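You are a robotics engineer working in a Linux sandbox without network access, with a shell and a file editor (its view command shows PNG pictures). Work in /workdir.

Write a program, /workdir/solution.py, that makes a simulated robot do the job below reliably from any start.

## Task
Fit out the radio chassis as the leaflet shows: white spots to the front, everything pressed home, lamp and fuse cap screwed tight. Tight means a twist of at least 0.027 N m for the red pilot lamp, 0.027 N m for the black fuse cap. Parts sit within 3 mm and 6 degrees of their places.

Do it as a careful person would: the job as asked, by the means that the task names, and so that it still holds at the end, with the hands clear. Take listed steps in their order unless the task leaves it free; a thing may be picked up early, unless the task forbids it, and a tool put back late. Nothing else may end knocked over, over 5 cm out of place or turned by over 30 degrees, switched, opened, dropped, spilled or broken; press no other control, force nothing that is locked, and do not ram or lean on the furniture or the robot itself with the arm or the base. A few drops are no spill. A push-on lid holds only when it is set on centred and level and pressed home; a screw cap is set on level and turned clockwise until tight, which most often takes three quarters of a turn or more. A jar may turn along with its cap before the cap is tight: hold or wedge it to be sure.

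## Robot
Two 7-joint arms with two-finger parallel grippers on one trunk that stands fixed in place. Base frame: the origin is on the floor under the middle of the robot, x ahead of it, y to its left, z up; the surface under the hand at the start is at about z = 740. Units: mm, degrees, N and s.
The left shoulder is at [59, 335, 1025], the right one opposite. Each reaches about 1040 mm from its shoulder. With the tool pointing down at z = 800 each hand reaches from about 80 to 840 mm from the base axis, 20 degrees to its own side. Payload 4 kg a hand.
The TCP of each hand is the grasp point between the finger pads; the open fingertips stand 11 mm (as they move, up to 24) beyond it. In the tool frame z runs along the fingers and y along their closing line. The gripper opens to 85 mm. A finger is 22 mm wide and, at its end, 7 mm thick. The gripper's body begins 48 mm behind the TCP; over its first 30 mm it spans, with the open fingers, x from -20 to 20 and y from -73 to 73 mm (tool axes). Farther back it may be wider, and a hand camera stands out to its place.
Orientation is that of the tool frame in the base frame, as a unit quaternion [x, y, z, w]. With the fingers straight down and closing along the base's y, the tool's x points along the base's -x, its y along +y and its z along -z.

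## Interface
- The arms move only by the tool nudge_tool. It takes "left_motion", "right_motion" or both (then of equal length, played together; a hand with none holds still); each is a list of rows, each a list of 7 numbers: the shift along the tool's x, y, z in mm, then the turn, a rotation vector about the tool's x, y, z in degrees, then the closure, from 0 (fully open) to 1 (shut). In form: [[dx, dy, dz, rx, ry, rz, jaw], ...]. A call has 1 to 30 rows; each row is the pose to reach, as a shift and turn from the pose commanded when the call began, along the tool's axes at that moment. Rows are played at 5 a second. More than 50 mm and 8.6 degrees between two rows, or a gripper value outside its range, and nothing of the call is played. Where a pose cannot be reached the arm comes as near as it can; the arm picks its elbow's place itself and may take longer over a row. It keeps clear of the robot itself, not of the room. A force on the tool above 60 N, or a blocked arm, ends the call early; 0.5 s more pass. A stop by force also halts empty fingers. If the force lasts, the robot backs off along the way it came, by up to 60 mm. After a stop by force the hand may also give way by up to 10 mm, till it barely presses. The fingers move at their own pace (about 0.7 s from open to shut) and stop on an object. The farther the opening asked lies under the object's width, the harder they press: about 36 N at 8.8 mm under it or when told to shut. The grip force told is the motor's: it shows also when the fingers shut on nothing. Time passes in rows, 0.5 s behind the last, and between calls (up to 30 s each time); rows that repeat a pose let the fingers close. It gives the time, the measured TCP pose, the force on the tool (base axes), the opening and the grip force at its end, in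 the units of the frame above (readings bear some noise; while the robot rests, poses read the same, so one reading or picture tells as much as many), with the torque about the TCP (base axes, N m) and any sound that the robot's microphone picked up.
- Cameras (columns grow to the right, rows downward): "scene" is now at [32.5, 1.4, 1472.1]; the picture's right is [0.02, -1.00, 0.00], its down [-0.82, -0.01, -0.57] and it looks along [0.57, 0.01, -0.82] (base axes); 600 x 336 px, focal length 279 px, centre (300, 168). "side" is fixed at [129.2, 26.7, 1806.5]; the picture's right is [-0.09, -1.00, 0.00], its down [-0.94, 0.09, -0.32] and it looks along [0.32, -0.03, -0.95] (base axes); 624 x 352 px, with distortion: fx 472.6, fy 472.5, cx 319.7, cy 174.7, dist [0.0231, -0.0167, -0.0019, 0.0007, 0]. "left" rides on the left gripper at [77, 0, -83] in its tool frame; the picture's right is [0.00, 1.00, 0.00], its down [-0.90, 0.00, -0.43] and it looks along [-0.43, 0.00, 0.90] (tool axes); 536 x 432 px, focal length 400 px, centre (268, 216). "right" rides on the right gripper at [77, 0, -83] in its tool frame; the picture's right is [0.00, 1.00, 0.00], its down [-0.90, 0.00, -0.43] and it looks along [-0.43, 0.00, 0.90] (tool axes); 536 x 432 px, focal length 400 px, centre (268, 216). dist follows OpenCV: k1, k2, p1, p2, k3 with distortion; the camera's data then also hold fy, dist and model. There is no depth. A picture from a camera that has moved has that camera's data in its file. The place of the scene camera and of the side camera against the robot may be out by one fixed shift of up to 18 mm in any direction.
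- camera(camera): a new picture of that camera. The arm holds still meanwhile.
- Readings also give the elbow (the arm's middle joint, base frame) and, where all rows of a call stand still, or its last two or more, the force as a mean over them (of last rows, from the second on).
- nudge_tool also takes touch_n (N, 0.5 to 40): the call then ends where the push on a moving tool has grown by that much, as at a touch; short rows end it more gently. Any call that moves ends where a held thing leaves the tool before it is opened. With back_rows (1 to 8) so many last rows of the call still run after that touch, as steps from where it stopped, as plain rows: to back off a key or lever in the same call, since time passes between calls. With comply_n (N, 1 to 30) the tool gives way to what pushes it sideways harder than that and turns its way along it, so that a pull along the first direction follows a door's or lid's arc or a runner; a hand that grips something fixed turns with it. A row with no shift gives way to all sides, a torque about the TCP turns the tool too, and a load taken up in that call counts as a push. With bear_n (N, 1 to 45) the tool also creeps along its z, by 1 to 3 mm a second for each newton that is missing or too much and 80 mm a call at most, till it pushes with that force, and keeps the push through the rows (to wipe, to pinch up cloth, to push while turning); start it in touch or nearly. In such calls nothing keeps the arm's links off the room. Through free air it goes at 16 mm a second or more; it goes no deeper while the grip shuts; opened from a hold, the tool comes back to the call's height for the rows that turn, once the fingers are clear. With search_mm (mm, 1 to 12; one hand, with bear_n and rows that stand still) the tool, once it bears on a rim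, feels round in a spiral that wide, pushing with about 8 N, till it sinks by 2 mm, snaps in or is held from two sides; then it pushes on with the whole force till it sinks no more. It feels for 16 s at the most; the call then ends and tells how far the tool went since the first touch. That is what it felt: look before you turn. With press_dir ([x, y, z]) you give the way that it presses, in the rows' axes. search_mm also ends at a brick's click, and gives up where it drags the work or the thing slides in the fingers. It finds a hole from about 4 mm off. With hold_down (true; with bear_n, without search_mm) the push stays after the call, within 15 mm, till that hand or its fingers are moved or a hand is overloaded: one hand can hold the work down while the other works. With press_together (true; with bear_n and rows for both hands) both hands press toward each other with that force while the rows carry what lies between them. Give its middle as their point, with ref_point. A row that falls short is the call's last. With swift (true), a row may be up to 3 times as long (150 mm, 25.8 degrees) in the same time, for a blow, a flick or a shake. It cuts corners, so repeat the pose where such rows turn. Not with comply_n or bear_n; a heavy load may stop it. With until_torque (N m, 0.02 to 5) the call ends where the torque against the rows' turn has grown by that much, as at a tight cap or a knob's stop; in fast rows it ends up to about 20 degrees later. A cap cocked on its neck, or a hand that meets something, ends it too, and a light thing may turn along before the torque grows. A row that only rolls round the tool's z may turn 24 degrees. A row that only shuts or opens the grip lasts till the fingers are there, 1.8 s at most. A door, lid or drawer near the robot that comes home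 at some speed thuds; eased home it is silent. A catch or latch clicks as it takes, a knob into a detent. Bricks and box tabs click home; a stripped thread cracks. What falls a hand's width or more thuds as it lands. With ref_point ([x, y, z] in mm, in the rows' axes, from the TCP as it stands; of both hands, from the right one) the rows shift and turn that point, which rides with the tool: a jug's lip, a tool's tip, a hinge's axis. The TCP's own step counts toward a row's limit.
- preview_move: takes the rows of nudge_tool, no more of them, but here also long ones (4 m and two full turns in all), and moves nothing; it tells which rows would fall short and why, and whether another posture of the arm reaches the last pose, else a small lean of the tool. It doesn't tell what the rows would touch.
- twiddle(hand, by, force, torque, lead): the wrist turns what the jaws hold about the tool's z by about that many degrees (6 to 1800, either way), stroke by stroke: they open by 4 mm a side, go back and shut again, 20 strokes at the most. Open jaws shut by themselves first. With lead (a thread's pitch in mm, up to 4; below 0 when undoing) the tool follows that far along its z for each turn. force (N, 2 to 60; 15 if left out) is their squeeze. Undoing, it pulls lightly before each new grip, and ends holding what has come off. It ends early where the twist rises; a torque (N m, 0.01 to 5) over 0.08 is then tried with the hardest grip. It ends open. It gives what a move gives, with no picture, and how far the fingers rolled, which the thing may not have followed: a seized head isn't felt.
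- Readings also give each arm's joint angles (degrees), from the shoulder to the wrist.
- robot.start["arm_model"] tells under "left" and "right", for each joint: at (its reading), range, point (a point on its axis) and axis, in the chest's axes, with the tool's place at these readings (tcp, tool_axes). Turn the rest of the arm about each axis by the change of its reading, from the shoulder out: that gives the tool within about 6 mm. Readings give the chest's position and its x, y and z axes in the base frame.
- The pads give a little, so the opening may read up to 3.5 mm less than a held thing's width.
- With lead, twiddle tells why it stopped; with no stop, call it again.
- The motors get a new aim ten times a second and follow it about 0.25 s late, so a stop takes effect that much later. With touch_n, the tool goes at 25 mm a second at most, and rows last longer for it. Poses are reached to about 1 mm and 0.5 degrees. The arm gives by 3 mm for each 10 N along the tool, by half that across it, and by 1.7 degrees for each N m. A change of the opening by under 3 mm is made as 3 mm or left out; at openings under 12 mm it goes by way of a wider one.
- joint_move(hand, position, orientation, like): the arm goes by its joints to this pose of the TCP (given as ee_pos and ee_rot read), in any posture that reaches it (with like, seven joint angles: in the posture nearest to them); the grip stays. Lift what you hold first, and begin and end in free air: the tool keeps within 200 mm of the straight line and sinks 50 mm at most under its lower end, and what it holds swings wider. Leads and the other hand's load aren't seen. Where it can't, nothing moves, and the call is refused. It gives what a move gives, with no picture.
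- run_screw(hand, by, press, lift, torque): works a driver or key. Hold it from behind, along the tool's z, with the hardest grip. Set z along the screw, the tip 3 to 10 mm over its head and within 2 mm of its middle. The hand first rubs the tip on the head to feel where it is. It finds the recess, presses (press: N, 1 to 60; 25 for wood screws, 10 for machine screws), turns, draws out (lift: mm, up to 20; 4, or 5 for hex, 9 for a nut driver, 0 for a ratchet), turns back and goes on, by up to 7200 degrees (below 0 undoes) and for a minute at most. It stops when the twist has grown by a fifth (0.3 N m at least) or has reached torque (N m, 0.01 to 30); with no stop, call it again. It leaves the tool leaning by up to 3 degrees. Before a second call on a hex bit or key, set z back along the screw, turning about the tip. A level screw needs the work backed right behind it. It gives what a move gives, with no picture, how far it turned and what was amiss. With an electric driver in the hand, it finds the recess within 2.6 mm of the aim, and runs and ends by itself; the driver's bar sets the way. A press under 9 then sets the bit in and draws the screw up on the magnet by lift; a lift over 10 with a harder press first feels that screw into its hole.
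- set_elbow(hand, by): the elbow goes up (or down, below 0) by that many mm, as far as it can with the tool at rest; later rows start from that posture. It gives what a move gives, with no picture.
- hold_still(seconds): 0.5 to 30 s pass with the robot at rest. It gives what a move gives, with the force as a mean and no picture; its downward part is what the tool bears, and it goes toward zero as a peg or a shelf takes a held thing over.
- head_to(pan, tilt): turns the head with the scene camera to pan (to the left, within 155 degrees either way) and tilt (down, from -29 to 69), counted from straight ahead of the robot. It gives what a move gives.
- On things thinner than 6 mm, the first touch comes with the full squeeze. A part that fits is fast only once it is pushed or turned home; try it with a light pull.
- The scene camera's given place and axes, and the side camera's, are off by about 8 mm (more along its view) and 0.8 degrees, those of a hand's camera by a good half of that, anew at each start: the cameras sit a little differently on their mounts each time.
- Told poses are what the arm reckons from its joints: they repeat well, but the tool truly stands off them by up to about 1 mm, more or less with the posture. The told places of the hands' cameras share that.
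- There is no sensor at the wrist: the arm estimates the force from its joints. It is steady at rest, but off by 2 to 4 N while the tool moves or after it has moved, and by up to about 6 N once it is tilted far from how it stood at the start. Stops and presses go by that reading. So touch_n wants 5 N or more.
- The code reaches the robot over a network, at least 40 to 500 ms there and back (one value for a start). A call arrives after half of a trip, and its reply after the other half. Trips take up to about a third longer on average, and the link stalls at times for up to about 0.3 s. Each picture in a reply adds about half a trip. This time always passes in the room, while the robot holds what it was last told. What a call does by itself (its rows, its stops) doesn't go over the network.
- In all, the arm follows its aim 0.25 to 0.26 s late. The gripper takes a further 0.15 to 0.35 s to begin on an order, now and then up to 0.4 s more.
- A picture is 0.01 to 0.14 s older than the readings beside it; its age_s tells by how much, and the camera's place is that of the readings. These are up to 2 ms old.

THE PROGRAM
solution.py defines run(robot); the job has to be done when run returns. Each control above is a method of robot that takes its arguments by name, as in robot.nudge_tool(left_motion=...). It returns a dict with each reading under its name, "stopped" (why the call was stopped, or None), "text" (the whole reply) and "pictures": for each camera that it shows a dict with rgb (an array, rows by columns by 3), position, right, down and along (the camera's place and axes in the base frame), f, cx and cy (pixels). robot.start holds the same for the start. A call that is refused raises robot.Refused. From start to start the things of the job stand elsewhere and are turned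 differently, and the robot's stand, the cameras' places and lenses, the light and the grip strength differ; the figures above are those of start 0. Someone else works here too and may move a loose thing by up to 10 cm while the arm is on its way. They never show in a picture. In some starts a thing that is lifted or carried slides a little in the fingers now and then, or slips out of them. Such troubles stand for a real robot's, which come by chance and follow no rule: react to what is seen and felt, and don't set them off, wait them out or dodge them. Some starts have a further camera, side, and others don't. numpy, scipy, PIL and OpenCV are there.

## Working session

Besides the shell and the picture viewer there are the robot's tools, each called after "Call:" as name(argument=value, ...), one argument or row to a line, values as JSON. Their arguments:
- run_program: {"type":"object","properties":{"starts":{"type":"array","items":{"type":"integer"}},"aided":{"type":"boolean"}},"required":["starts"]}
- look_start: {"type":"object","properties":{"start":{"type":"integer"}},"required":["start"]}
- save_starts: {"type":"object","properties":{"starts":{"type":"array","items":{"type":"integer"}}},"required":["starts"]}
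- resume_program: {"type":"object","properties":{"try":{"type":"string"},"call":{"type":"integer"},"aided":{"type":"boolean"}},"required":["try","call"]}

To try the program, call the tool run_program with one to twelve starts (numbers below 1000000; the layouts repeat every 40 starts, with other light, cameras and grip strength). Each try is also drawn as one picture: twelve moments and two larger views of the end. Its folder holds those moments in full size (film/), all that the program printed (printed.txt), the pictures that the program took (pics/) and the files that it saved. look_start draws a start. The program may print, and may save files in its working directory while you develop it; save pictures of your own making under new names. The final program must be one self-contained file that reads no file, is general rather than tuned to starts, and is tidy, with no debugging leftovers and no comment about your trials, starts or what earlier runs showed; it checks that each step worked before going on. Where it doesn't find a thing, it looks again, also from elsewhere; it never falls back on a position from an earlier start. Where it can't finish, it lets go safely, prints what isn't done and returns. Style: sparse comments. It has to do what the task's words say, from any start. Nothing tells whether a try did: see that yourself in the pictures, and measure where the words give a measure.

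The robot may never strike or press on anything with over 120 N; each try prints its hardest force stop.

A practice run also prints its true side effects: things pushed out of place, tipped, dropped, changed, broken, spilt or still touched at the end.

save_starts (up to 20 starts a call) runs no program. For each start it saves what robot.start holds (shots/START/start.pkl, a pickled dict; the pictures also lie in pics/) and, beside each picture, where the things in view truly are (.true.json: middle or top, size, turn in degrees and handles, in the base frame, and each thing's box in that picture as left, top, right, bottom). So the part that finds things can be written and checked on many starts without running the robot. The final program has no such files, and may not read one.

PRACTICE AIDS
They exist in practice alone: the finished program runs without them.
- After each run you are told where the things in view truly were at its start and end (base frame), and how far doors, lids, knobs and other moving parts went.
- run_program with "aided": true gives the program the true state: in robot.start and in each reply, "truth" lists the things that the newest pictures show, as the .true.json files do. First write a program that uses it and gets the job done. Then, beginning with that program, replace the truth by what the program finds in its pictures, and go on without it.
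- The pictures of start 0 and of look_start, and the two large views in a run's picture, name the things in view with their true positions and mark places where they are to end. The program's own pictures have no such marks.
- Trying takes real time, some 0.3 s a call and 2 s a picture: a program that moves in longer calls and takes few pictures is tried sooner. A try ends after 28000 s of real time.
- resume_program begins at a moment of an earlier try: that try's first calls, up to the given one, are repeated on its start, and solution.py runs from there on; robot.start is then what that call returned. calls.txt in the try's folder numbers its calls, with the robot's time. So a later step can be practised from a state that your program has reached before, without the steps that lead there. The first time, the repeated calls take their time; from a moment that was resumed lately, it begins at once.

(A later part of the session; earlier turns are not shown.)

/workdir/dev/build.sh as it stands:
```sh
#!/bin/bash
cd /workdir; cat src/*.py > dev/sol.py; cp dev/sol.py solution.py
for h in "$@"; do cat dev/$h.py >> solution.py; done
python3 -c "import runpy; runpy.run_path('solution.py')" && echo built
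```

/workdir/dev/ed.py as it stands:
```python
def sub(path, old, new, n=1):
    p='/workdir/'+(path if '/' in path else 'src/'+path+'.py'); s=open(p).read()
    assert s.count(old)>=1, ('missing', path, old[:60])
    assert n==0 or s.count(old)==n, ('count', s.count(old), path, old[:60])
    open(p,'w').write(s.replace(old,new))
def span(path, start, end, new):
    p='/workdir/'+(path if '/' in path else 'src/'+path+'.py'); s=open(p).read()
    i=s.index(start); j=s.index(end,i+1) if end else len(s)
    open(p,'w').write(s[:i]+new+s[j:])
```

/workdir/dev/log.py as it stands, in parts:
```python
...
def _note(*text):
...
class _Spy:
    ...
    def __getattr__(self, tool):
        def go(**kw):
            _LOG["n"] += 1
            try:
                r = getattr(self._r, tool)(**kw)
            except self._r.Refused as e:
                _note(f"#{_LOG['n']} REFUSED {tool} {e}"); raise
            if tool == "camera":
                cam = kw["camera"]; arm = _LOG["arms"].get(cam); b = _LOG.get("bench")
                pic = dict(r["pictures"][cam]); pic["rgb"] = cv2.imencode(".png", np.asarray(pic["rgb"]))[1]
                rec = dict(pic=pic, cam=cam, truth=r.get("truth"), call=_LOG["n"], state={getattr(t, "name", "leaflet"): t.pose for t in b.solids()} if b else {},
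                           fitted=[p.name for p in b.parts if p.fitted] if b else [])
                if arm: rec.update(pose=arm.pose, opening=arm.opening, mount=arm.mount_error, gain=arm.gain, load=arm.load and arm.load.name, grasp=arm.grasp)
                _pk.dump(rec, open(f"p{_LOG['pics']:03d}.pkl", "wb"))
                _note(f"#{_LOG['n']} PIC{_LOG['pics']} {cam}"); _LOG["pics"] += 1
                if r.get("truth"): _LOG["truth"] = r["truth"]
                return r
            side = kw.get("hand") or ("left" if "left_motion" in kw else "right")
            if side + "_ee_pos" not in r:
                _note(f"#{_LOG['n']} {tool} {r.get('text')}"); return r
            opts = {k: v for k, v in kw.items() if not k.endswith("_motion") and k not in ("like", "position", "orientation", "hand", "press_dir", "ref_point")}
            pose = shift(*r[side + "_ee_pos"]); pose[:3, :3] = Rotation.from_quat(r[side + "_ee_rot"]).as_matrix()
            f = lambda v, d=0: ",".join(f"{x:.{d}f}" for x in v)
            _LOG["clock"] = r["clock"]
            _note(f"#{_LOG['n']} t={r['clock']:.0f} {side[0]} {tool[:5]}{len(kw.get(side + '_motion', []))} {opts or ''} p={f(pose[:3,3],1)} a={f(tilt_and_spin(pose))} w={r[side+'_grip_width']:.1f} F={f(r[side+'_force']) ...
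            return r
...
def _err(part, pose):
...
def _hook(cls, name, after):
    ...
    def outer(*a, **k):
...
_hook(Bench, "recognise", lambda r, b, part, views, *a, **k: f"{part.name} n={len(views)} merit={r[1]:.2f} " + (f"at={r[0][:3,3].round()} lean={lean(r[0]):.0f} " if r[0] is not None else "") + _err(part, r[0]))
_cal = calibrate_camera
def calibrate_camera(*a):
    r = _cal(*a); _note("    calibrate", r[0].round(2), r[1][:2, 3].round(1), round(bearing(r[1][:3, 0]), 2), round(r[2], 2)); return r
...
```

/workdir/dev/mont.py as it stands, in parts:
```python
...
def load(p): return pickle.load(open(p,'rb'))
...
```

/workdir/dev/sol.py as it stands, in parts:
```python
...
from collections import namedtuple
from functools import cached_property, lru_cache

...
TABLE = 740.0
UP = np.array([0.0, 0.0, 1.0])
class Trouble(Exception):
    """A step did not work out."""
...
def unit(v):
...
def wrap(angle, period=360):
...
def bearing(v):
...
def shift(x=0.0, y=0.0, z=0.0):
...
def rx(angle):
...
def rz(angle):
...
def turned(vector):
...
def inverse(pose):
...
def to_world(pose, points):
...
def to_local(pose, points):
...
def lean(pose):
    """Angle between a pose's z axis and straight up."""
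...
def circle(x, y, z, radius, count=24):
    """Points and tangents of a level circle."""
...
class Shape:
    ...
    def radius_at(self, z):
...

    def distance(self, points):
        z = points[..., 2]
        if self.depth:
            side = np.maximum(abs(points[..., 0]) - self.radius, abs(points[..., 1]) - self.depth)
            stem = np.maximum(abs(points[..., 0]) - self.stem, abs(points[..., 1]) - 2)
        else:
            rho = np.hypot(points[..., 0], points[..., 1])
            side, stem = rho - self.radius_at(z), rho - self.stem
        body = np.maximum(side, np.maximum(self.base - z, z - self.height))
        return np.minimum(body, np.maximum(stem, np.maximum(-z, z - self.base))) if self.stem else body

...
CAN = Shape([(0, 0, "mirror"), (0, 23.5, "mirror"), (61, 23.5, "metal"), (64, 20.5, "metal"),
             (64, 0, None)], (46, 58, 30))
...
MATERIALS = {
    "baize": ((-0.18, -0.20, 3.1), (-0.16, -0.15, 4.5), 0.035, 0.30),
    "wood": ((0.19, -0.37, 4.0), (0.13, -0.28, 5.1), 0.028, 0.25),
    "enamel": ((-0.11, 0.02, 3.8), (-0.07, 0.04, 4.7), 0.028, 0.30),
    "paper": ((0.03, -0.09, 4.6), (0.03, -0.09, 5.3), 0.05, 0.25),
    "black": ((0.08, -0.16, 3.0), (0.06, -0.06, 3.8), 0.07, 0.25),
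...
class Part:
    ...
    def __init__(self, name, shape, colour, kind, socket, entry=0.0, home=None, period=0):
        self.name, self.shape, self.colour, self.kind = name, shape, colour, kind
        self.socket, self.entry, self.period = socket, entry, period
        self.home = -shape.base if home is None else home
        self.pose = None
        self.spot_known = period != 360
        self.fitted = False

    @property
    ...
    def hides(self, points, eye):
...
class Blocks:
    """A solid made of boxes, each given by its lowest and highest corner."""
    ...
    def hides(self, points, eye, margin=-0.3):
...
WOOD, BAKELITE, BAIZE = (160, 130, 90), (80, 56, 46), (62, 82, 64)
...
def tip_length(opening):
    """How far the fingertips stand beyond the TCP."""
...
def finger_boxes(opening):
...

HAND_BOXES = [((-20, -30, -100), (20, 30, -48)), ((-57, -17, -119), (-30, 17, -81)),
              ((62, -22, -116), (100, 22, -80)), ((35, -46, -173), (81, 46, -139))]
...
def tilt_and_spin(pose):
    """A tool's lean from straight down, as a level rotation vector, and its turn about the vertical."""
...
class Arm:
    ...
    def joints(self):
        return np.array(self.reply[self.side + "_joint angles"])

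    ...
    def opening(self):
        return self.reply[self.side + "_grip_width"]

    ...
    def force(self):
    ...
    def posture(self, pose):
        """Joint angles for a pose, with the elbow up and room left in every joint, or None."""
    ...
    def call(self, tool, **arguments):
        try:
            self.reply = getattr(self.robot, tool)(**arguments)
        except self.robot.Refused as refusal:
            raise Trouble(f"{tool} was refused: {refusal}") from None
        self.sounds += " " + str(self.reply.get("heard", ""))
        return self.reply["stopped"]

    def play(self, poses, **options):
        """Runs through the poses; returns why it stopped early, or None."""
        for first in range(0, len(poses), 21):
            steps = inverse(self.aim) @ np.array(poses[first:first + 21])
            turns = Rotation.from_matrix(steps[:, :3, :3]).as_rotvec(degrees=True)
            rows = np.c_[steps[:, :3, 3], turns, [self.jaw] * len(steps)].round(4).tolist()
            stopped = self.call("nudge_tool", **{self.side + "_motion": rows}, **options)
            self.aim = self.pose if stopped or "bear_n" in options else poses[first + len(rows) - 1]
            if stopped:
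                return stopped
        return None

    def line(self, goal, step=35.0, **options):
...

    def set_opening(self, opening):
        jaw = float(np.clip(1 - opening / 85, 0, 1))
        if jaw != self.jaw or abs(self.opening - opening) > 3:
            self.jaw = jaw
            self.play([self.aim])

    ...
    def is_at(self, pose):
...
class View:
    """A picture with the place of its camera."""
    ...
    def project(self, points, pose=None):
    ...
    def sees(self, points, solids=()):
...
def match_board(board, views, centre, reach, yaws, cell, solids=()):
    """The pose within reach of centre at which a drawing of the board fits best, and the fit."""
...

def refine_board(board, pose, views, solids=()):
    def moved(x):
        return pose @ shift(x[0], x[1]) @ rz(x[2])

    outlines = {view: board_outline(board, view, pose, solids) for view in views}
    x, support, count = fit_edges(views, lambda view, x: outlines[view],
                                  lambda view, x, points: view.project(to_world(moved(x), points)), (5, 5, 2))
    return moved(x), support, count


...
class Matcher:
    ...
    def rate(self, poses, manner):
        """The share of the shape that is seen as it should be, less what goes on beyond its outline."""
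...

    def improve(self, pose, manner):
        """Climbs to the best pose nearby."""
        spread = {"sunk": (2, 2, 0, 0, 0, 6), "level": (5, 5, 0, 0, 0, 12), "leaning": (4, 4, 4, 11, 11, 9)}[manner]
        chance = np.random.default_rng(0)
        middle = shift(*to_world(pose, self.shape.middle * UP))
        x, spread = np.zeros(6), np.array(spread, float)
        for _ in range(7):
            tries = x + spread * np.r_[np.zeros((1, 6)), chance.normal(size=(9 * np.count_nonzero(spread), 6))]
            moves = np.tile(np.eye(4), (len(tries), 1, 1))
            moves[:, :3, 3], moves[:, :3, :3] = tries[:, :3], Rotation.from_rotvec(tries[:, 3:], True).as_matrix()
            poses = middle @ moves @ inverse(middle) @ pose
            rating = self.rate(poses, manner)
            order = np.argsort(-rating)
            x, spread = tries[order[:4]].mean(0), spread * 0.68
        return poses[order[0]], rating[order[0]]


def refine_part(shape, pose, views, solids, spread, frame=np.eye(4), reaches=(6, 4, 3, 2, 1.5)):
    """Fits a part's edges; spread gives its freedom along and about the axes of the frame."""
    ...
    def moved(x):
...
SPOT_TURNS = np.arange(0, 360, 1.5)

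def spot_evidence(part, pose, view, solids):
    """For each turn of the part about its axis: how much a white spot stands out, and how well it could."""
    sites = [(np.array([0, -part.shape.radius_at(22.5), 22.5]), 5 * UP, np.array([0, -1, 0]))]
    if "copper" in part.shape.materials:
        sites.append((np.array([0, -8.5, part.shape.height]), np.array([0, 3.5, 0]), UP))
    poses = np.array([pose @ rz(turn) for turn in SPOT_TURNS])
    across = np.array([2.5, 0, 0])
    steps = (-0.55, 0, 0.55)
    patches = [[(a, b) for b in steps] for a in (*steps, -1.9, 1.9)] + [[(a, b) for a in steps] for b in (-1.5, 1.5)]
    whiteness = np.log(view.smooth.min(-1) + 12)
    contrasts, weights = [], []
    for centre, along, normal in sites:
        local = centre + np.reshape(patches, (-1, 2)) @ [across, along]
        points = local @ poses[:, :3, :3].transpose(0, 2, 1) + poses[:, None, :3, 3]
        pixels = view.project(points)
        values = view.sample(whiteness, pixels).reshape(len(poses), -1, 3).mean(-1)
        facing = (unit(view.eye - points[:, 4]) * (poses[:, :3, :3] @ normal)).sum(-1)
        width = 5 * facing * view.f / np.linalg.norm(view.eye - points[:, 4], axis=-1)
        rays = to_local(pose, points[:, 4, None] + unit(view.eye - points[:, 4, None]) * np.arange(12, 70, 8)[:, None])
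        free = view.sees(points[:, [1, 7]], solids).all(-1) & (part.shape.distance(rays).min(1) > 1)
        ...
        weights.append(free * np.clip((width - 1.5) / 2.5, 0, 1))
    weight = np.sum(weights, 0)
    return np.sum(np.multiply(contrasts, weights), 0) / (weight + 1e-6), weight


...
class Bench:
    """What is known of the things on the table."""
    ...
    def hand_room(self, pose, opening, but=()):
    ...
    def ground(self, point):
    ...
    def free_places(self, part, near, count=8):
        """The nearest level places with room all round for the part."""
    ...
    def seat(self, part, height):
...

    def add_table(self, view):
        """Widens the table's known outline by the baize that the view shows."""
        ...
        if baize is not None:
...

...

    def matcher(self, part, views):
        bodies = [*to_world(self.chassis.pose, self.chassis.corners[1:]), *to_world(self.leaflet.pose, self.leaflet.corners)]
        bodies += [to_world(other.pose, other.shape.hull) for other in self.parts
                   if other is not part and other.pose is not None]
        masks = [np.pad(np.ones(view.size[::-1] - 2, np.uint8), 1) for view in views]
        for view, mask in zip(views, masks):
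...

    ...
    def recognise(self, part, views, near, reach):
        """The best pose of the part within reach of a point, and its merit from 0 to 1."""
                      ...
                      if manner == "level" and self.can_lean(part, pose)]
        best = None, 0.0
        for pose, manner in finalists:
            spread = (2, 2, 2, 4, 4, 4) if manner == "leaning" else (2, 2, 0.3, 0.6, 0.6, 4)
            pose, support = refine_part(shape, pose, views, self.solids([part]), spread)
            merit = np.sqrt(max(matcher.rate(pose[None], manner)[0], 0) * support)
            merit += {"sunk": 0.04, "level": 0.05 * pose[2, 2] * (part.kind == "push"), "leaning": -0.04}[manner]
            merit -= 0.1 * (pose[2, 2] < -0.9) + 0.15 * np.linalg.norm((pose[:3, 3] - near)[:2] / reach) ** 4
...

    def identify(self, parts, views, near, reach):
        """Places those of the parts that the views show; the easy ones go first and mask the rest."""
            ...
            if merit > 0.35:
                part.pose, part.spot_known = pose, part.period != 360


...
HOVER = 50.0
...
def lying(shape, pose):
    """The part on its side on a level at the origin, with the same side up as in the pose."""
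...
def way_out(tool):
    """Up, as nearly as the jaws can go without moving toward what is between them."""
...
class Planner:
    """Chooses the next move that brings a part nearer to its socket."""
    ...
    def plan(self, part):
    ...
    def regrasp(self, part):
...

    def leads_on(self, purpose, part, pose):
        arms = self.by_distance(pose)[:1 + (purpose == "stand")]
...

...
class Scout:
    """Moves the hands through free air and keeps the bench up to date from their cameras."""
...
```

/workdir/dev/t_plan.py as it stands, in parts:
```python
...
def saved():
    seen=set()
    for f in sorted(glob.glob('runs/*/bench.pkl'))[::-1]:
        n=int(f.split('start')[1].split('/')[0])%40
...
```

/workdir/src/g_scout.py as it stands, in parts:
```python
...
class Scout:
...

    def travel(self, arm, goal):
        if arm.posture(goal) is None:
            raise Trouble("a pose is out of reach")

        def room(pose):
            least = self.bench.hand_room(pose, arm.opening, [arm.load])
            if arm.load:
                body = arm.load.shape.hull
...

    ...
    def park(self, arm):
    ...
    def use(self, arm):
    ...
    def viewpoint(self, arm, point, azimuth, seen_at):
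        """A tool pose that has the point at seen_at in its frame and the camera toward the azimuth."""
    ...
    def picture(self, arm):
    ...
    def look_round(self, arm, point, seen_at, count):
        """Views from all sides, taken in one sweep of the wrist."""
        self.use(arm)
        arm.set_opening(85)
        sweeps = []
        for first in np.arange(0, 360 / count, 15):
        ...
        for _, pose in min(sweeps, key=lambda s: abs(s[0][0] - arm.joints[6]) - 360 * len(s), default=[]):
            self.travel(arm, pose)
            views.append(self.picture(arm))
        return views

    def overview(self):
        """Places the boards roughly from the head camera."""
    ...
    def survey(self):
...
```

View /workdir/pics/m.png

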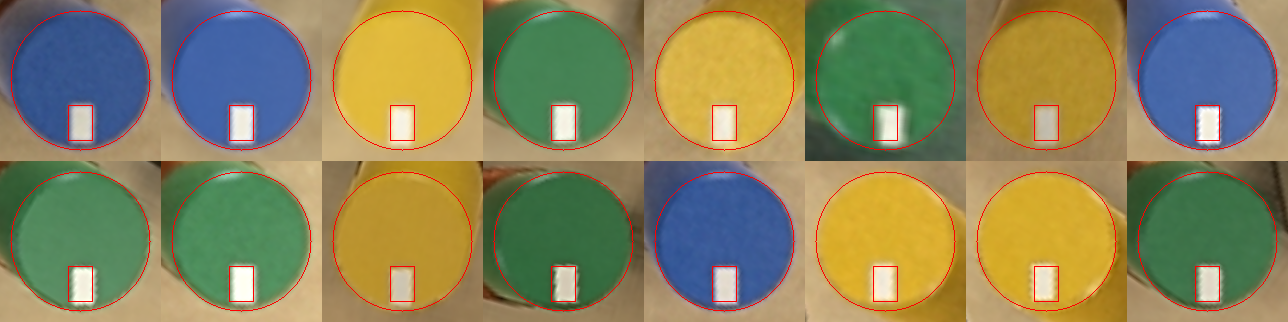

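```bash
cd /workdir && grep -h -i "twid\|rolled\|twist" runs/00[789]_start0/printed.txt | head -5 | cut -c1-700; grep -h -B1 -A6 "twiddle" runs/00[89]_start0/solution.py | cut -c1-220 | head -30;  grep -h -A3 -i "twist" runs/008_start0/printed.txt | cut -c1-150 | tail -12
```

```text
twiddle0.035 417.4 [511.2, -184.2, 835.0] F [0.1, -0.3, -1.0] w 28.4 e wrist rose to the torque asked for ['fingers rolled: 684.0', 'strokes: 6'] {'left_mean force': [-0.81, 1.81, 2.86], 'right_mean force': [0.11, -0.38, -1.2], 'fingers rolled': 684.0, 'strokes': 6}
twiddle0.035 428.9 [511.1, -184.1, 835.0] F [-1.8, -1.0, -1.8] w 28.4 e wrist rose to the torque asked for ['fingers rolled: 2.0', 'strokes: 2'] {'left_mean force': [-0.82, 1.8, 2.83], 'right_mean force': [-1.75, -1.14, -1.82], 'fingers rolled': 2.0, 'strokes': 2}
twiddle0.05 440.8 [511.3, -184.6, 835.1] F [-2.2, 0.7, 0.4] w 28.4 e wrist rose to the torque asked for ['fingers rolled: 2.0', 'strokes: 2'] {'left_mean force': [-0.83, 1.81, 2.85], 'right_mean force': [-2.26, 0.68, 0.4], 'fingers rolled': 2.0, 'strokes': 2}
twiddle0.08 452.5 [511.2, -185.1, 835.1] F [-2.0, -0.9, -0.4] w 28.4 e wrist rose to the torque asked for ['fingers rolled: 2.0', 'strokes: 2'] {'left_mean force': [-0.76, 1.83, 2.85], 'right_mean force': [-1.96, -0.96, -0.35], 'fingers rolled': 2.0, 'strokes': 2}
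twiddle0.15 464.4 [510.9, -184.7, 835.3] F [-0.2, -0.9, -1.3] w 28.4 e wrist rose to the torque asked for ['fingers rolled: 2.0', 'strokes: 2'] {'left_mean force': [-0.77, 1.84, 2.83], 'right_mean force': [-0.26, -0.84, -1.14], 'fingers rolled': 2.0, 'strokes': 2}
            for t in(.035,.035,.05,.08,.15,.3):
                b.last=robot.twiddle(hand=h,by=1200 if t<.04 else 60,force=15,torque=t,lead=1.5); rep(b,h,f'twiddle{t}'); truth(b,[name],h)
            grip(b,h,w+16); b.go(h,CH(*s,130))
        else:
            grip(b,h,w+16); b.go(h,CH(*s,140)); grip(b,h,0); b.go(h,CH(*s,H+30),DOWN)
            rows(b,h,[[0,0,2*i,0,0,0] for i in range(1,21)],touch_n=6); rep(b,h,'top')
            for dz in(10,14,17,20):
                rows(b,h,[[0,0,dz*min(i,8)/8,0,0,0] for i in range(1,11)]); rep(b,h,f'push{dz}')
```

```bash
cd /workdir && cat > src/h_fit.py <<'EOF'


# ---------------------------------------------------------------- doing the job

class Fitter(Scout):
    TIGHT = 0.06

    def __init__(self, robot):
        super().__init__(robot)
        self.planner = Planner(self.bench, self.arms)
        self.way_back = None

    def work(self):
        self.survey()
        for _ in range(3):
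            for step in self.bench.steps:
                for part in step * 3:
                    self.fit(part)
                if not all(part.fitted for part in step):
                    raise Trouble("a step of the leaflet could not be finished")
            if self.inspect():
                return

    def fit(self, part):
        troubles = 0
        for _ in range(9):
            if part.fitted or troubles == 3:
                return
            try:
                self.advance(part)
            except Trouble as trouble:
                print(f"{part.name}: {trouble}")
                troubles += 1
                self.recover()

    def advance(self, part):
        """Makes one move that brings the part nearer to being home."""
        if not part.sure:
            self.search(part)
        if not part.spot_known and lean(part.pose) < 11:
            self.look_for_spot(part)
        move = self.planner.plan(part) or self.planner.make_room(part)
        if move is None:
            part.sure = False
            raise Trouble("there is no way to take it")
        arm = move.arm
        self.use(arm)
        if not self.reach_for(move):
            return
        if move.purpose == "drag":
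            return self.drag(move)
        self.take(move)
        if move.purpose != "fit":
            return self.set_down(move)
        arm.sounds = ""
        if not self.bench.in_socket(part):
            self.insert(move)
        if part.kind == "screw":
            self.screw(move)
        else:
            self.press_home(move)
        part.pose, part.fitted = self.bench.seat(part, part.home), True

    def recover(self):
        """Leaves the hand empty and in free air."""
        arm = self.active
        if arm is None:
            return
        if arm.load:
            arm.load.sure = False
            try:
                if not self.bench.in_socket(arm.load):
                    self.set_down(self.way_back)
            except Trouble:
                if arm.load:
                    with suppress(Trouble):
                        arm.line(shift(z=TABLE - arm.aim[2, 3]) @ arm.aim, touch_n=8)
        self.let_go(arm, max(arm.opening + 10, 20))

    def let_go(self, arm, opening):
        arm.load = None
        arm.ease()
        arm.set_opening(opening)
        if self.bench.hand_room(arm.aim, opening) < 20:
            arm.line(shift(*way_out(arm.aim) * HOVER) @ arm.aim, 20)

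    def reach_for(self, move):
        """Brings the fingers round the part; False if a last look calls for another plan."""
        arm, part = move.arm, move.part
        expected = part.pose
        tool = expected @ move.grasp
        above = shift(*way_out(tool) * HOVER)
        self.planner.failed.append(tool)
        self.travel(arm, above @ tool, move.opening)
        if not self.bench.in_socket(part):
            self.confirm(part, self.picture(arm))
        grip = to_world(move.grasp, 12 * UP)
        drift = to_world(part.pose, grip) - to_world(expected, grip)
        turn = Rotation.from_matrix((part.pose @ inverse(expected))[:3, :3]).as_rotvec(degrees=True)
        if np.linalg.norm(drift) > 6 or np.linalg.norm(turn) > 10:
            self.planner.failed.pop()
            return False
        pivot = shift(*to_world(expected, grip))
        tool = shift(*drift) @ pivot @ rz(turn[2]) @ inverse(pivot) @ tool
        arm.line(above @ tool)
        arm.line(tool, touch_n=9)
        if not arm.is_at(tool):
            self.bench.doubt(part.centre)
            raise Trouble("the hand was stopped on its way down")
        self.planner.failed.pop()
        return True

    def drag(self, move):
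        arm, part = move.arm, move.part
        arm.line(move.target @ move.grasp, touch_n=14)
        part.pose, part.sure = arm.pose @ inverse(move.grasp), False
        self.let_go(arm, move.opening)

    def take(self, move):
        arm, part = move.arm, move.part
        arm.set_opening(0)
        if abs(arm.opening - move.width) > 4.5:
            part.sure = False
            raise Trouble("the fingers did not close on it")
        held = inverse(arm.pose) @ part.pose
        middle = part.shape.height / 2 if abs(held[1, 2]) > 0.9 else to_world(move.grasp, 12 * UP)[2]
        arm.load, arm.grasp = part, inverse(shift(y=-to_world(held, middle * UP)[1]) @ held)
        self.way_back = move._replace(purpose="stand", target=part.pose)
        if not self.bench.in_socket(part):
            arm.line(shift(z=35) @ arm.aim, 12)

    def line_up(self, arm, target, height, board=None):
        """Brings the held part over a target, looks at both and returns the tool pose that puts it there."""
        self.travel(arm, shift(z=height) @ target @ arm.grasp)
        for _ in range(3):
            view, before = self.picture(arm), target @ arm.grasp
            self.check_load(arm, view)
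            if board:
                target = self.check_board(arm, board, view) @ target
            tool = target @ arm.grasp
            if np.linalg.norm((tool - before)[:3] * [40, 40, 40, 1]) < 7:
                break
            self.travel(arm, shift(z=height) @ tool)
        arm.line(shift(z=height) @ tool)
        return tool

    def set_down(self, move):
        arm, part, bench = move.arm, move.part, self.bench
        in_hole = part.shape.stem and lean(move.target) < 10 and move.target[2, 3] < bench.ground(move.target[:3, 3]) - 5
        board = bench.rack if in_hole and part.kind == "plug" else None
        tool = self.line_up(arm, move.target, 30, board)
        arm.line(shift(z=-6) @ tool, 3, touch_n=8)
        if in_hole and arm.pose[2, 3] > tool[2, 3] + 5:
            arm.feel_round(4, 9)
        if arm.pose[2, 3] > tool[2, 3] + 6:
            self.planner.failed.append(tool)
            arm.line(shift(z=25) @ arm.aim)
            bench.doubt(part.centre)
            raise Trouble("it did not go all the way down")
        part.pose = move.target
        self.let_go(arm, move.opening)

    def insert(self, move):
        """Enters the held part into its socket."""
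        arm, part, bench = move.arm, move.part, self.bench
        yaw = bearing((inverse(bench.chassis.pose) @ move.target)[:, 0])
        enough = 2.2 if part.kind == "plug" else 0.35 * (part.entry - part.home)
        height = 58 if part.shape is CAN else 18

        def depth():
            return bench.chassis.top + part.entry - part.pose[2, 3]

        for twist in (0, 4, -4):
            tool = self.line_up(arm, bench.seat(part, part.entry) @ rz(yaw + twist), height, bench.chassis)
            if not arm.line(shift(z=4) @ tool, touch_n=9):
                arm.trim(shift(z=4) @ tool)
                arm.push(part.entry - part.home + 10, 13)
            if -4 < depth() < enough:
                arm.feel_round(3, 15)
            if depth() > enough:
                return
            arm.line(shift(z=height + depth()) @ arm.aim)
        raise Trouble("it did not enter its socket")

    def press_home(self, move):
        arm, part = move.arm, move.part
        if part.kind == "plug" and "snap" not in arm.sounds:
            arm.push(part.pose[2, 3] - self.bench.seat(part, part.home)[2, 3] + 18, 40)
        self.let_go(arm, move.opening)
        if "snap" in arm.sounds:
            return
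        top = self.bench.seat(part, part.home + part.shape.height)[:3, 3]
        edge = np.array([-np.clip(arm.aim[2, 0] * 120, -11, 11), 0, tip_length(0)])
        tool = shift(*top - to_world(arm.aim, edge)) @ arm.aim
        arm.line(shift(z=25) @ tool)
        arm.set_opening(0)
        arm.line(shift(z=-4) @ tool, 3, touch_n=8)
        touched = arm.aim
        for depth in (14, 22, 28, 34):
            if arm.line(shift(z=-depth) @ touched, 2) or "snap" in arm.sounds or arm.force[2] > 50:
                break
        arm.line(shift(z=30) @ tool)
        if "snap" not in arm.sounds and abs(touched[2, 3] - tool[2, 3]) > 1.5:
            raise Trouble("it did not snap home")

    def screw(self, move):
        arm, part = move.arm, move.part
        upright, stops = lean(arm.aim) > 176, 0
        for _ in range(6 if upright else 30):
            rolled, tight = self.twiddle(arm) if upright else self.stroke(move)
            stops = (stops * (rolled < 25) + 1) * tight
            if stops == 2:
                break
        self.let_go(arm, move.opening)
        if stops < 2:
            raise Trouble("it did not screw tight")

    def twiddle(self, arm):
        """Turns what is between the fingers; returns how far, and whether it got tight."""
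        arm.load = None
        stopped = arm.call("twiddle", hand=arm.side, by=1200, force=15, torque=self.TIGHT, lead=1.5)
        arm.aim, arm.jaw = arm.pose, 1 - min(arm.opening / 85, 1)
        return arm.reply.get("fingers rolled", 0), "torque" in str(stopped)

    def stroke(self, move):
        """As twiddle, for a leaning tool: one swing of the hand about the upright screw."""
        arm = move.arm
        axis = shift(*self.bench.seat(move.part, 0)[:3, 3])

        def swing(step):
            poses = (axis @ rz(step * i) @ inverse(axis) @ arm.aim for i in range(1, 21))
            return list(itertools.takewhile(
                lambda pose: arm.posture(pose) is not None and abs(arm.posture(pose)[6]) < 150
                and self.bench.hand_room(pose, move.opening, [move.part]) > 1, poses))

        arm.load = None
        arm.set_opening(move.opening)
        arm.play(swing(5))
        arm.set_opening(move.width - 4)
        start = tilt_and_spin(arm.pose)[2]
        stopped = arm.play(swing(-5), until_torque=2 * self.TIGHT)
        return wrap(start - tilt_and_spin(arm.pose)[2]), "torque" in str(stopped)

    def withdraw(self):
        with suppress(Trouble):
            self.recover()
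        for arm in self.arms:
            with suppress(Trouble):
                self.park(arm)


def run(robot):
    fitter = Fitter(robot)
    try:
        fitter.work()
    except Trouble as trouble:
        print(f"Stopping: {trouble}.")
    fitter.withdraw()
    undone = [part.name for part in fitter.bench.parts if not part.fitted]
    print("Not done: " + ", ".join(undone) + "." if undone else "All parts are fitted.")
EOF
python3 - <<'EOF'
import sys; sys.path.insert(0,'dev')
from ed import *
sub('a_model','from functools','from contextlib import suppress\nfrom functools')
sub('a_model','''        self.spot_known = period != 360
        self.fitted = False
''','''        self.spot_known = period != 360
        self.sure = self.fitted = False
''')
sub('a_model','''    def distance(self, points):
        return self.shape.distance(to_local(self.pose, points))
''','''    def is_seen_at(self, pose):
        """Takes a pose from the pictures; a round part keeps its supposed turn about its axis."""
        if self.pose is not None and not self.shape.depth:
            pose = pose @ rz(bearing(self.pose[:3, 0] @ pose[:3, :3]))
            self.spot_known &= self.period != 360 or np.linalg.norm((pose - self.pose)[:3, 2:] * [40, 1]) < 8
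        self.pose, self.sure = pose, True

    def distance(self, points):
        return self.shape.distance(to_local(self.pose, points))
''')
# arm
span('b_arm','        self.sounds += ','    def play','''        self.sounds += " " + str(self.reply.get("heard", ""))
        if self.load:
            self.load.pose = self.pose @ inverse(self.grasp)
            if self.opening < 9:
                self.load.sure, self.load, self.aim = False, None, self.pose
                raise Trouble("it slipped out of the fingers")
        return self.reply["stopped"]

''')
sub('b_arm','''    def set_opening(self, opening):''','''    def trim(self, goal):
        """Takes out what the tool stands off a goal that it was sent to."""
        miss = (goal - self.pose)[:3, 3]
        if np.linalg.norm(miss[:2]) > 0.35:
            self.play([shift(*miss) @ self.aim])

    def push(self, depth, force):
        return self.line(shift(z=-depth) @ self.aim, 1.5, touch_n=force)

    def ease(self):
        """Takes the push off a tool that is held back."""
        if np.linalg.norm((self.aim - self.pose)[:3, 3]) > 2.5:
            self.line(self.pose)

    def feel_round(self, radius, force):
        self.play([self.aim] * 2, bear_n=force, search_mm=radius, press_dir=(-self.aim[2, :3]).tolist())

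    def set_opening(self, opening):''')
# find
span('d_find','    def improve(','        x, spread = np.zeros(6)','''    def improve(self, pose, manner, frame=np.eye(4)):
        """Climbs to the best pose nearby."""
        spread = {"sunk": (2, 2, 0, 0, 0, 6), "level": (5, 5, 0, 0, 0, 12), "leaning": (4, 4, 4, 11, 11, 9),
                  "held": (4, 0, 6, 0, 6, 0)}[manner]
        chance = np.random.default_rng(0)
        middle = frame.copy()
        middle[:3, 3] = to_world(pose, self.shape.middle * UP)
''')
sub('d_find','''def spot_evidence(part, pose, view, solids):
    """For each turn of the part about its axis: how much a white spot stands out, and how well it could."""
''','''def find_spot(part, pose, view, solids, within=180):
    """The turn about the part's axis that brings the pose in line with the white spot, or None."""
''')
sub('d_find','''    return np.sum(np.multiply(contrasts, weights), 0) / (weight + 1e-6), weight
''','''    contrast = np.sum(np.multiply(contrasts, weights), 0) / (weight + 1e-6)
    score = contrast * np.minimum(1.5 * weight, 1) * (abs(wrap(SPOT_TURNS)) <= within)
    if score.max() < 0.25:
        return None
    offsets = wrap(SPOT_TURNS - SPOT_TURNS[score.argmax()])
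    peak = np.maximum(contrast - 0.6 * contrast[score.argmax()], 0) * (abs(offsets) < 25)
    return wrap(SPOT_TURNS[score.argmax()] + offsets @ peak / peak.sum())
''')
# bench
sub('e_bench','''    def add_table(''','''    def in_socket(self, part):
        foot = to_local(self.seat(part, part.entry), part.pose[:3, 3])
        return np.hypot(*foot[:2]) < 4 and foot[2] < -2 and lean(part.pose) < 6

    def doubt(self, point):
        """Has the loose parts near a point looked for again."""
        for part in self.parts:
            part.sure &= part.fitted or part.pose is not None and np.linalg.norm(part.centre - point) > 120

    def add_table(''')
sub('e_bench','''        best = None, 0.0
        for pose, manner in finalists:
''','''        if part.sure:
            sunk = part.pose[2, 3] < self.ground(part.pose[:3, 3]) - 5 and lean(part.pose) < 4
            finalists.append((part.pose, "sunk" if sunk else "level" if abs(wrap(lean(part.pose), 90)) < 4 else "leaning"))
        best = None, 0.0
        for pose, manner in finalists:
            as_before = pose is part.pose
''')
sub('e_bench','''            merit = np.sqrt(max(matcher.rate(pose[None], manner)[0], 0) * support)
''','''            merit = np.sqrt(max(matcher.rate(pose[None], manner)[0], 0) * support) * (1 + 0.12 * as_before)
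''')
sub('e_bench','''                part.pose, part.spot_known = pose, part.period != 360
''','''                part.is_seen_at(pose)
''')
sub('e_bench','''                   if other is not part and other.pose is not None]''','''                   if other is not part and (other.sure or other.fitted)]''')
sub('f_plan','''    def leads_on(''','''    def make_room(self, part):
        """A move that takes the nearest loose neighbour out of the way."""
        loose = [other for other in self.bench.parts if other is not part and other.pose is not None and not other.fitted]
        near = sorted((np.linalg.norm(other.centre - part.centre), i) for i, other in enumerate(loose))
        moves = filter(None, (self.regrasp(loose[i]) for distance, i in near if distance < 100))
        return next((move for move in moves if np.linalg.norm(move.target[:2, 3] - part.centre[:2]) > 100), None)

    def leads_on(''')
# scout
sub('g_scout','''    def travel(self, arm, goal):
        if arm.posture(goal) is None:
            raise Trouble("a pose is out of reach")

        def room(pose):
            least = self.bench.hand_room(pose, arm.opening, [arm.load])
''','''    def travel(self, arm, goal, opening=None):
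        if arm.posture(goal) is None:
            raise Trouble("a pose is out of reach")
        if opening is not None and not arm.load:
            arm.jaw = float(1 - opening / 85)
        if not arm.is_at(arm.aim):
            arm.aim = arm.pose

        def room(pose):
            least = self.bench.hand_room(pose, max(arm.opening, 85 * (1 - arm.jaw)), [arm.load])
''')
sub('g_scout','''        self.use(arm)
        arm.set_opening(85)
''','''        self.use(arm)
''')
sub('g_scout','''            self.travel(arm, pose)
            views.append''','''            self.travel(arm, pose, 85)
            views.append''')
sub('g_scout','''    def overview(self):''','''    def look_from(self, arm, point, azimuth, seen_at, but=()):
        """A view of the point from as near to the azimuth as the arm reaches and nothing hides it."""
        self.use(arm)
        for turn in sorted(range(-165, 181, 15), key=abs):
            pose = self.viewpoint(arm, point, azimuth + turn, seen_at)
            if pose is not None and not any(solid.hides(point[None], to_world(pose, CAMERA))[0]
                                            for solid in self.bench.solids(but)):
                self.travel(arm, pose, 85)
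                return self.picture(arm)
        raise Trouble("there is no place to look from")

    def overview(self):''')
sub('a_model','HAND_BOXES = [','CAMERA = (77, 0, -83)\nHAND_BOXES = [')
open('src/g_scout.py','a').write('''        for part in bench.parts:
            if not part.sure:
                with suppress(Trouble):
                    self.search(part)

    def nearest_arm(self, point):
        return min(self.arms, key=lambda arm: np.linalg.norm(arm.shoulder - point) - 120 * (arm is self.active))

    def search(self, part):
        """Looks for a part round where it was last, and then over the whole bench."""
        bench = self.bench
        store = bench.rack if part.kind == "plug" else bench.tray
        places = [] if part.pose is None else [(part.centre, 190, 170)]
        places += [(store.pose[:3, 3], 290, 340), (bench.chassis.pose[:3, 3], 230, 300)]
        places += [(place, 230, 220) for place in circle(*store.pose[:3, 3], 200, 4)[0]]
        for place, height, reach in places:
            place = np.r_[place[:2], bench.ground(place)]
            views = self.look_round(self.nearest_arm(place), place, (0, 0, height), 3 if reach < 300 else 5)
            bench.review(views)
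            bench.identify([other for other in bench.parts if not (other.sure or other.fitted)], views, place, reach)
            if part.sure:
                return
        part.pose = None
        raise Trouble("it is nowhere to be seen")

    def confirm(self, part, view):
        """Takes the part's exact pose from a close view."""
        pose, merit = self.bench.recognise(part, [view], part.centre, 130)
        if merit < 0.35:
            part.sure = False
            raise Trouble("it is not where it was")
        part.is_seen_at(pose)
        turn = find_spot(part, part.pose, view, self.bench.solids([part])) if part.period == 360 else None
        if turn is not None:
            part.pose, part.spot_known = part.pose @ rz(turn), True
        elif not part.spot_known and lean(part.pose) > 45:
            part.pose = part.pose @ rz(bearing(to_local(part.pose, view.eye)) - 90)

    def look_for_spot(self, part):
        arm, azimuth = self.nearest_arm(part.centre), bearing(-part.pose[:3, 1])
        for turn in (0, 120, -120, 60, -60, 180):
            view = self.look_from(arm, to_world(part.pose, 25 * UP), azimuth + turn, (-40, 0, 135), [part])
            self.confirm(part, view)
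            if part.spot_known or lean(part.pose) > 11:
                return
        raise Trouble("its white spot is not to be seen")

    def check_load(self, arm, view):
        """Measures how the held part sits in the fingers."""
        part = arm.load
        matcher = self.bench.matcher(part, [view], held=True)
        slid = np.array([shift(z=-drop) @ part.pose for drop in range(0, 31, 3)])
        slid = matcher.improve(slid[matcher.rate(slid, "held").argmax()], "held", arm.pose)[0]
        fits = []
        for start, spread, favour in ((part.pose, (1.2, 0.4, 1, 0.7, 2, 1), 1.15), (slid, (3, 0.5, 4, 1, 5, 1), 1)):
            pose, support = refine_part(part.shape, start, [view], [], spread, arm.pose)
            fits.append((favour * np.sqrt(max(matcher.rate(pose[None], "held")[0], 0) * support), pose))
        merit, pose = max(fits, key=lambda fit: fit[0])
        if merit > 0.3:
            turn = find_spot(part, pose, view, [], 40 if part.spot_known else 180) if part.period == 360 else None
            part.pose = pose if turn is None or not part.spot_known else pose @ rz(turn)
            arm.grasp = inverse(part.pose) @ arm.pose

    def check_board(self, arm, board, view):
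        """Follows a board in a view, or in more if it is not where it was; returns how it has moved."""
        before, solids = board.pose, self.bench.solids([self.bench.leaflet])
        board.pose, support, count = refine_board(board, before, [view], solids, (1.5, 1.5, 0.3))
        if support < 0.35 and count > 40 and board is self.bench.chassis:
            views = self.look_round(arm, before[:3, 3], (70, 0, 260), 3)
            pose, _ = match_board(board, views, before[:3, 3], 120, bearing(before[:3, 0]) + np.arange(-40, 41, 2), 3)
            board.pose, _, _ = refine_board(board, pose, views)
        for part in self.bench.parts:
            if part.fitted:
                part.pose = self.bench.seat(part, part.home)
        return board.pose @ inverse(before)

    def inspect(self):
        """Whether every part is seen in its place; those that are not count as undone again."""
        bench = self.bench
        centre = bench.chassis.pose[:3, 3]
        views = self.look_round(self.nearest_arm(centre), centre, (0, 0, 210), 3)
        for part in bench.parts:
            if bench.is_gone(part, views):
                part.fitted = part.sure = False
        return all(part.fitted for part in bench.parts)
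''')
sub('c_view','def refine_board(board, pose, views, solids=()):','def refine_board(board, pose, views, solids=(), spread=(5, 5, 2)):')
sub('c_view','points)), (5, 5, 2))','points)), spread)')
span('e_bench','    def matcher(','        masks = [','''    def matcher(self, part, views, held=False):
        bodies = [*to_world(self.chassis.pose, self.chassis.corners[1:]), *to_world(self.leaflet.pose, self.leaflet.corners)]
        bodies += [to_world(other.pose, other.shape.hull) for other in self.parts
                   if other is not part and (other.sure or other.fitted)]
        bodies *= not held
''')
sub('e_bench','''    def identify(''','''    def is_gone(self, part, views):
        """Whether views that ought to show the part where it was show something else."""
        solids = self.solids([part])
        ends = to_world(part.pose, np.outer([part.shape.middle, part.shape.height], UP))
        views = [view for view in views if view.sees(ends + 5 * UP, solids).all()]
        if not views:
            return False
        pose, support = refine_part(part.shape, part.pose, views, solids, (1.5, 1.5, 0.5, 1, 1, 2), reaches=(4, 2, 1.5))
        return self.matcher(part, views, held=True).rate(pose[None], "sunk")[0] * support < 0.05

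    def review(self, views):
        for part in self.parts:
            part.sure = part.sure and (part.fitted or not self.is_gone(part, views))

    def identify(''')
EOF
./dev/build.sh
```

```text
built
```

```bash
cd /workdir && cat > dev/mock.py <<'EOF'
"""Kinematic stand-in for the robot: a smoke test only.  usage: mock.py LAYOUT [slip] [move]"""
import sys,os,pickle,glob,runpy,shutil,numpy as np,cv2
os.chdir('/workdir'); S=runpy.run_path('solution.py'); G=runpy.run_path('dev/sol.py'); globals().update({k:v for k,v in G.items() if not k.startswith('__')})
n=int(sys.argv[1]); f=[f for f in sorted(glob.glob('runs/*/bench.pkl')) if int(f.split('start')[1].split('/')[0])%40==n][-1]
W=Bench(); d=pickle.load(open(f,'rb')); rng=np.random.default_rng(n)
for t,p in zip((*W.boards,W.leaflet,*W.parts),d['poses']): t.pose=p
def rgb(m):
    a=np.mean(MATERIALS[{'mirror':'metal','glass':'grey'}.get(m,m)][:2],0)-[0,0,.55*(m=='glass')]; g=a[2]-(a[0]+a[1])/3
    return np.exp([g+a[0],g,g+a[1]])-6
class Robot:
    class Refused(Exception): pass
    def __init__(s):
        s.start=pickle.load(open(f'shots/{n}/start.pkl','rb')); s.A={h:Arm(s,h) for h in('left','right')}; s.P={h:a.pose for h,a in s.A.items()}
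        s.w=dict(left=85.,right=85.); s.r=dict(s.start); s.held=None; s.t=0; s.turn={}
    def reply(s,stopped=None,**k):
        for h,P in s.P.items():
            q=s.A[h].posture(P); s.r[h+'_ee_pos']=P[:3,3].tolist(); s.r[h+'_ee_rot']=Rotation.from_matrix(P[:3,:3]).as_quat().tolist(); s.r[h+'_grip_width']=s.w[h]
            if q is not None: s.r[h+'_joint angles']=q.tolist()
        s.t+=.8; return dict(s.r,stopped=stopped,clock=s.t,**k)
    def head_to(s,**k): return s.reply()
    def hold_still(s,**k): return s.reply()
    def carry(s,h,P):
        s.P[h]=P
        if s.held and s.held[0]==h: s.held[1].pose=P@s.held[2]
    def joint_move(s,hand,position,orientation,like):
        P=shift(*position); P[:3,:3]=Rotation.from_quat(orientation).as_matrix(); s.carry(hand,P); return s.reply()
    def twiddle(s,hand,**k):
        r=2
        if s.held: p=s.held[1]; p.pose=W.seat(p,p.home); r=700
        s.held=None; s.w[hand]=28; return s.reply('twist at the wrist rose to the torque asked for',**{'fingers rolled':r})
    def nudge_tool(s,left_motion=None,right_motion=None,**o):
        h='left' if left_motion else 'right'; rows=np.array(left_motion or right_motion); P0=s.P[h]; heard={}; assert len(rows)<=30
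        for r in rows:
            P=P0@shift(*r[:3])@turned(r[3:6]); D=inverse(s.P[h])@P; s.t+=.2
            assert np.linalg.norm(D[:3,3])<50 and (np.trace(D[:3,:3])>1+2*np.cos(np.radians(8.6)) or D[2,2]>.99999) and 0<=r[6]<=1,'row too long'
            s.carry(h,P); w=85*(1-r[6])
            if s.held and s.held[0]==h:
                p=s.held[1]
                if w>s.w[h]+1: s.held=None; s.w[h]=w; continue
                if 'slip' in sys.argv and len(rows)>8 and rng.random()<.01:
                    c=W.free_places(p,p.centre)[0]; p.pose=shift(*c)@rz(rng.random()*360)@lying(p.shape,p.pose); s.held=None; s.w[h]=0; print('  MOCK drop',p.name); return s.reply('left the tool')
                e=inverse(W.seat(p,p.entry))@p.pose
                if np.hypot(*e[:2,3])<8 and e[2,3]<0:
                    ok=np.hypot(*e[:2,3])<(3 if 'search_mm' in o else 1.2) and (not p.period or abs(wrap(bearing(e[:,0]),p.period))<5) or e[2,3]<-2
                    deep=0 if not ok else p.entry-p.home if o.get('touch_n',99)>30 else 5
                    if e[2,3]<-deep:
                        s.carry(h,shift(z=-deep-e[2,3])@P); return s.reply('touch',**({'heard':'snap'} if deep>5 else {}))
            else:
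                for p in W.parts:
                    b=to_local(P,to_world(p.pose,p.shape.hull)); b=b[(abs(b[:,0])<11)&(b[:,2]<tip_length(30))&(b[:,2]>-15)&(abs(b[:,1])<s.w[h]/2)]
                    if len(b)>3 and s.w[h]>12 and w<np.ptp(b[:,1]): w=np.ptp(b[:,1]); s.held=h,p,inverse(P)@p.pose
                    if len(b) and s.w[h]<5 and W.in_socket(p):
                        if 'touch_n' in o and o['touch_n']<30: return s.reply('touch')
                        p.pose=W.seat(p,p.home); heard={'heard':'snap'}
                s.w[h]=w
                if not heard and W.hand_room(P,w,[p for p in W.parts if np.linalg.norm(p.centre-P[:3,3])<65 and (w<5 or s.held)])<-2: print('  MOCK hand collides',P[:3,3].round())
            if 'until_torque' in o:
                s.turn[h]=s.turn.get(h,0)+5
                if s.turn[h]>700: return s.reply('the torque grew')
        return s.reply(**heard)
    def camera(s,camera):
        if camera=='scene': pic=dict(s.start['pictures']['scene'])
        else:
            P=s.P[camera]; pic=dict(s.start['pictures'][camera],position=to_world(P,CAMERA),right=P[:3,1],down=P[:3,:3]@unit([-.9,0,-.43]),along=P[:3,:3]@unit([-.43,0,.9]))
            if 'move' in sys.argv and s.t>150 and rng.random()<.06:
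                p=min((p for p in W.parts if not W.in_socket(p)),key=lambda p:np.linalg.norm(p.centre-P[:3,3]),default=None)
                if p and not s.held:
                    c=W.free_places(p,p.centre+rng.normal(size=3)*50)[0]; p.pose=shift(*c)@(np.eye(4) if p.kind=='push' else rz(rng.random()*360)@lying(p.shape,p.pose)); print('  MOCK moved',p.name)
        v=View(pic,np.array([2,-3,4,.2,.3,-.2])); im=np.full((v.size[1]*2,v.size[0]*2,3),(150,110,90),np.uint8)
        def poly(X,c):
            if to_local(v.pose,X)[:,2].min()>15: cv2.fillConvexPoly(im,np.int32((v.project(X)*2+.5)*16),[float(x) for x in c],cv2.LINE_8,4)
        def plate(pose,a,b,c,k=5):
            for x in np.linspace(-a,a,k+1)[:-1]:
                for y in np.linspace(-b,b,k+1)[:-1]: poly(to_world(pose,[(x,y,0),(x+2*a/k,y,0),(x+2*a/k,y+2*b/k,0),(x,y+2*b/k,0)]),c)
        c=W.chassis.pose[:3,3]; plate(shift(c[0]+120,c[1],TABLE),400,650,BAIZE,14)
        plate(W.leaflet.pose@rx(61)@shift(y=152),211,152,rgb('paper'))
        for b in (W.rack,W.tray,W.chassis):
            plate(b.pose,*b.half,b.colour)
            for x,y,r,c in b.discs: poly(to_world(b.pose,circle(x,y,0,r,40)[0]),c)
        for p in sorted(W.parts,key=lambda p:-np.linalg.norm(p.centre-v.eye)):
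            sh=p.shape; M=to_world(p.pose,sh.mesh); e=to_local(p.pose,v.eye); F=((e-sh.centres)*sh.normals).sum(-1)>0; I=np.argwhere(F)
            for q in sh.pins[:8:2]: cv2.line(im,*[tuple(np.int32(v.project(to_world(p.pose,[*q[:2],z]))*2).tolist()) for z in(1,sh.base)],(200,200,200),6)
            for i,j in I[np.argsort(-np.linalg.norm(sh.centres[F]-e,axis=-1))]: poly(np.array([M[i,j],M[i,(j+1)%32],M[i+1,(j+1)%32],M[i+1,j]]),rgb(sh.materials[i,j])*(1+.15*(p.pose[2,:3]@sh.normals[i,j])))
            r=sh.radius_at(22.5)
            if p.period==360 and e[1]<-r-15: poly(to_world(p.pose,[(-2.5,-r,17.5),(2.5,-r,17.5),(2.5,-r,27.5),(-2.5,-r,27.5)]),(230,230,230))
            if 'copper' in sh.materials and e[2]>64: poly(to_world(p.pose,[(-2.5,-5,64),(2.5,-5,64),(2.5,-12,64),(-2.5,-12,64)]),(230,230,230))
        if camera!='scene':
            for cs in Blocks(finger_boxes(s.w[camera])[:6]).corners:
                cv2.fillConvexPoly(im,cv2.convexHull(np.int32(v.project(to_world(P,cs))*2)),(40,40,40))
        pic['rgb']=cv2.resize(im,None,fx=.5,fy=.5,interpolation=cv2.INTER_AREA); return dict(pictures={camera:pic})
W.table=d['table']
for p in W.parts:
    if p.period==360: p.pose=p.pose@rz(rng.random()*360)
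r=Robot(); out=f'/tmp/mock{n}'; shutil.rmtree(out,ignore_errors=True); os.makedirs(out); os.chdir(out)
S['run'](r); print('sim',round(r.t))
EOF
python3 - <<'EOF'
import sys; sys.path.insert(0,'dev')
from ed import *
sub('dev/log.py','''_cal = calibrate_camera
''','''def _move(m):
    if not m: return "NONE"
    a, b = m.part.pose @ m.grasp, m.target @ m.grasp
    return f"{m.part.name} {m.purpose.upper()} {m.arm.side} cost={m.cost:.0f} w={m.width:.0f}/{m.opening:.0f} tips={to_world(m.grasp, UP * tip_length(m.width)).round()} from {a[:3,3].round()}{tilt_and_spin(a).round()} to {b[:3,3].round()}{tilt_and_spin(b).round()}"
_hook(Planner, "plan", lambda r, *a: _move(r))
_hook(Planner, "make_room", lambda r, *a: _move(r))
_hook(Bench, "is_gone", lambda r, b, part, v: r and part.name)
def _bench(r, s):
    b = s.bench; _pk.dump(dict(poses=[t.pose for t in (*b.boards, b.leaflet, *b.parts)], table=b.table), open("bench.pkl", "wb"))
_hook(Scout, "survey", _bench)
_cl = Scout.check_load
def _check_load(s, arm, view):
    before = arm.load.pose; r = _cl(s, arm, view); p = arm.load
    d = (p.pose - before)[:3, 3] @ arm.pose[:3, :3]; t = Rotation.from_matrix((p.pose @ inverse(before))[:3, :3]).as_rotvec(degrees=True) @ arm.pose[:3, :3]
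    _note("    load", p.name, "foot moved", d.round(1), "turned", t.round(1), _err(p, p.pose)); return r
Scout.check_load = _check_load
_rb, _fs = refine_board, find_spot
def refine_board(board, pose, *a):
    r = _rb(board, pose, *a); d = inverse(pose) @ r[0]
    _note("    board", board.name, d[:2, 3].round(1), round(bearing(d[:, 0]), 2), f"support={r[1]:.2f} n={r[2]}"); return r
def find_spot(part, *a):
    r = _fs(part, *a); _note("    spot", part.name, r if r is None else round(r, 1)); return r
_print = print
def print(*a, **k):
    if "file" not in k: _note("!!", *a)
    _print(*a, **k)
_cal = calibrate_camera
''')
sub('dev/log.py',"""{r.get('heard') or ''} {str(r['stopped'] or '')[:150]}")""","""{r.get('heard') or ''} {str(r['stopped'] or '').replace('the force on the tool changed by as much as w', 'TOUCH|').split('|')[0][:150]} {[v for k, v in r.items() if 'since the first' in k or k == 'fingers rolled'] or ''}")""")
EOF
./dev/build.sh log && timeout 550 python3 dev/mock.py 2 2>&1 | tail -30
```

```text
built
tuning knob: it is nowhere to be seen
tuning knob: it is nowhere to be seen
volume knob: it is nowhere to be seen
volume knob: it is nowhere to be seen
volume knob: it is nowhere to be seen
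tone knob: it is nowhere to be seen
tone knob: it is nowhere to be seen
tone knob: it is nowhere to be seen
tuning knob: it is nowhere to be seen
tuning knob: it is nowhere to be seen
tuning knob: it is nowhere to be seen
volume knob: it is nowhere to be seen
volume knob: it is nowhere to be seen
volume knob: it is nowhere to be seen
tone knob: it is nowhere to be seen
tone knob: it is nowhere to be seen
tone knob: it is nowhere to be seen
tuning knob: it is nowhere to be seen
tuning knob: it is nowhere to be seen
tuning knob: it is nowhere to be seen
volume knob: it is nowhere to be seen
volume knob: it is nowhere to be seen
volume knob: it is nowhere to be seen
tone knob: it is nowhere to be seen
tone knob: it is nowhere to be seen
tone knob: it is nowhere to be seen
Stopping: a step of the leaflet could not be finished.
Not done: tuning knob, volume knob, tone knob, capacitor, crystal, blue coil, yellow coil, green coil, can over the green coil, can over the yellow coil, can over the blue coil, clear valve, grey valve, gold valve, red valve.
real 235 cpu 240 pics 862
sim 2710
```

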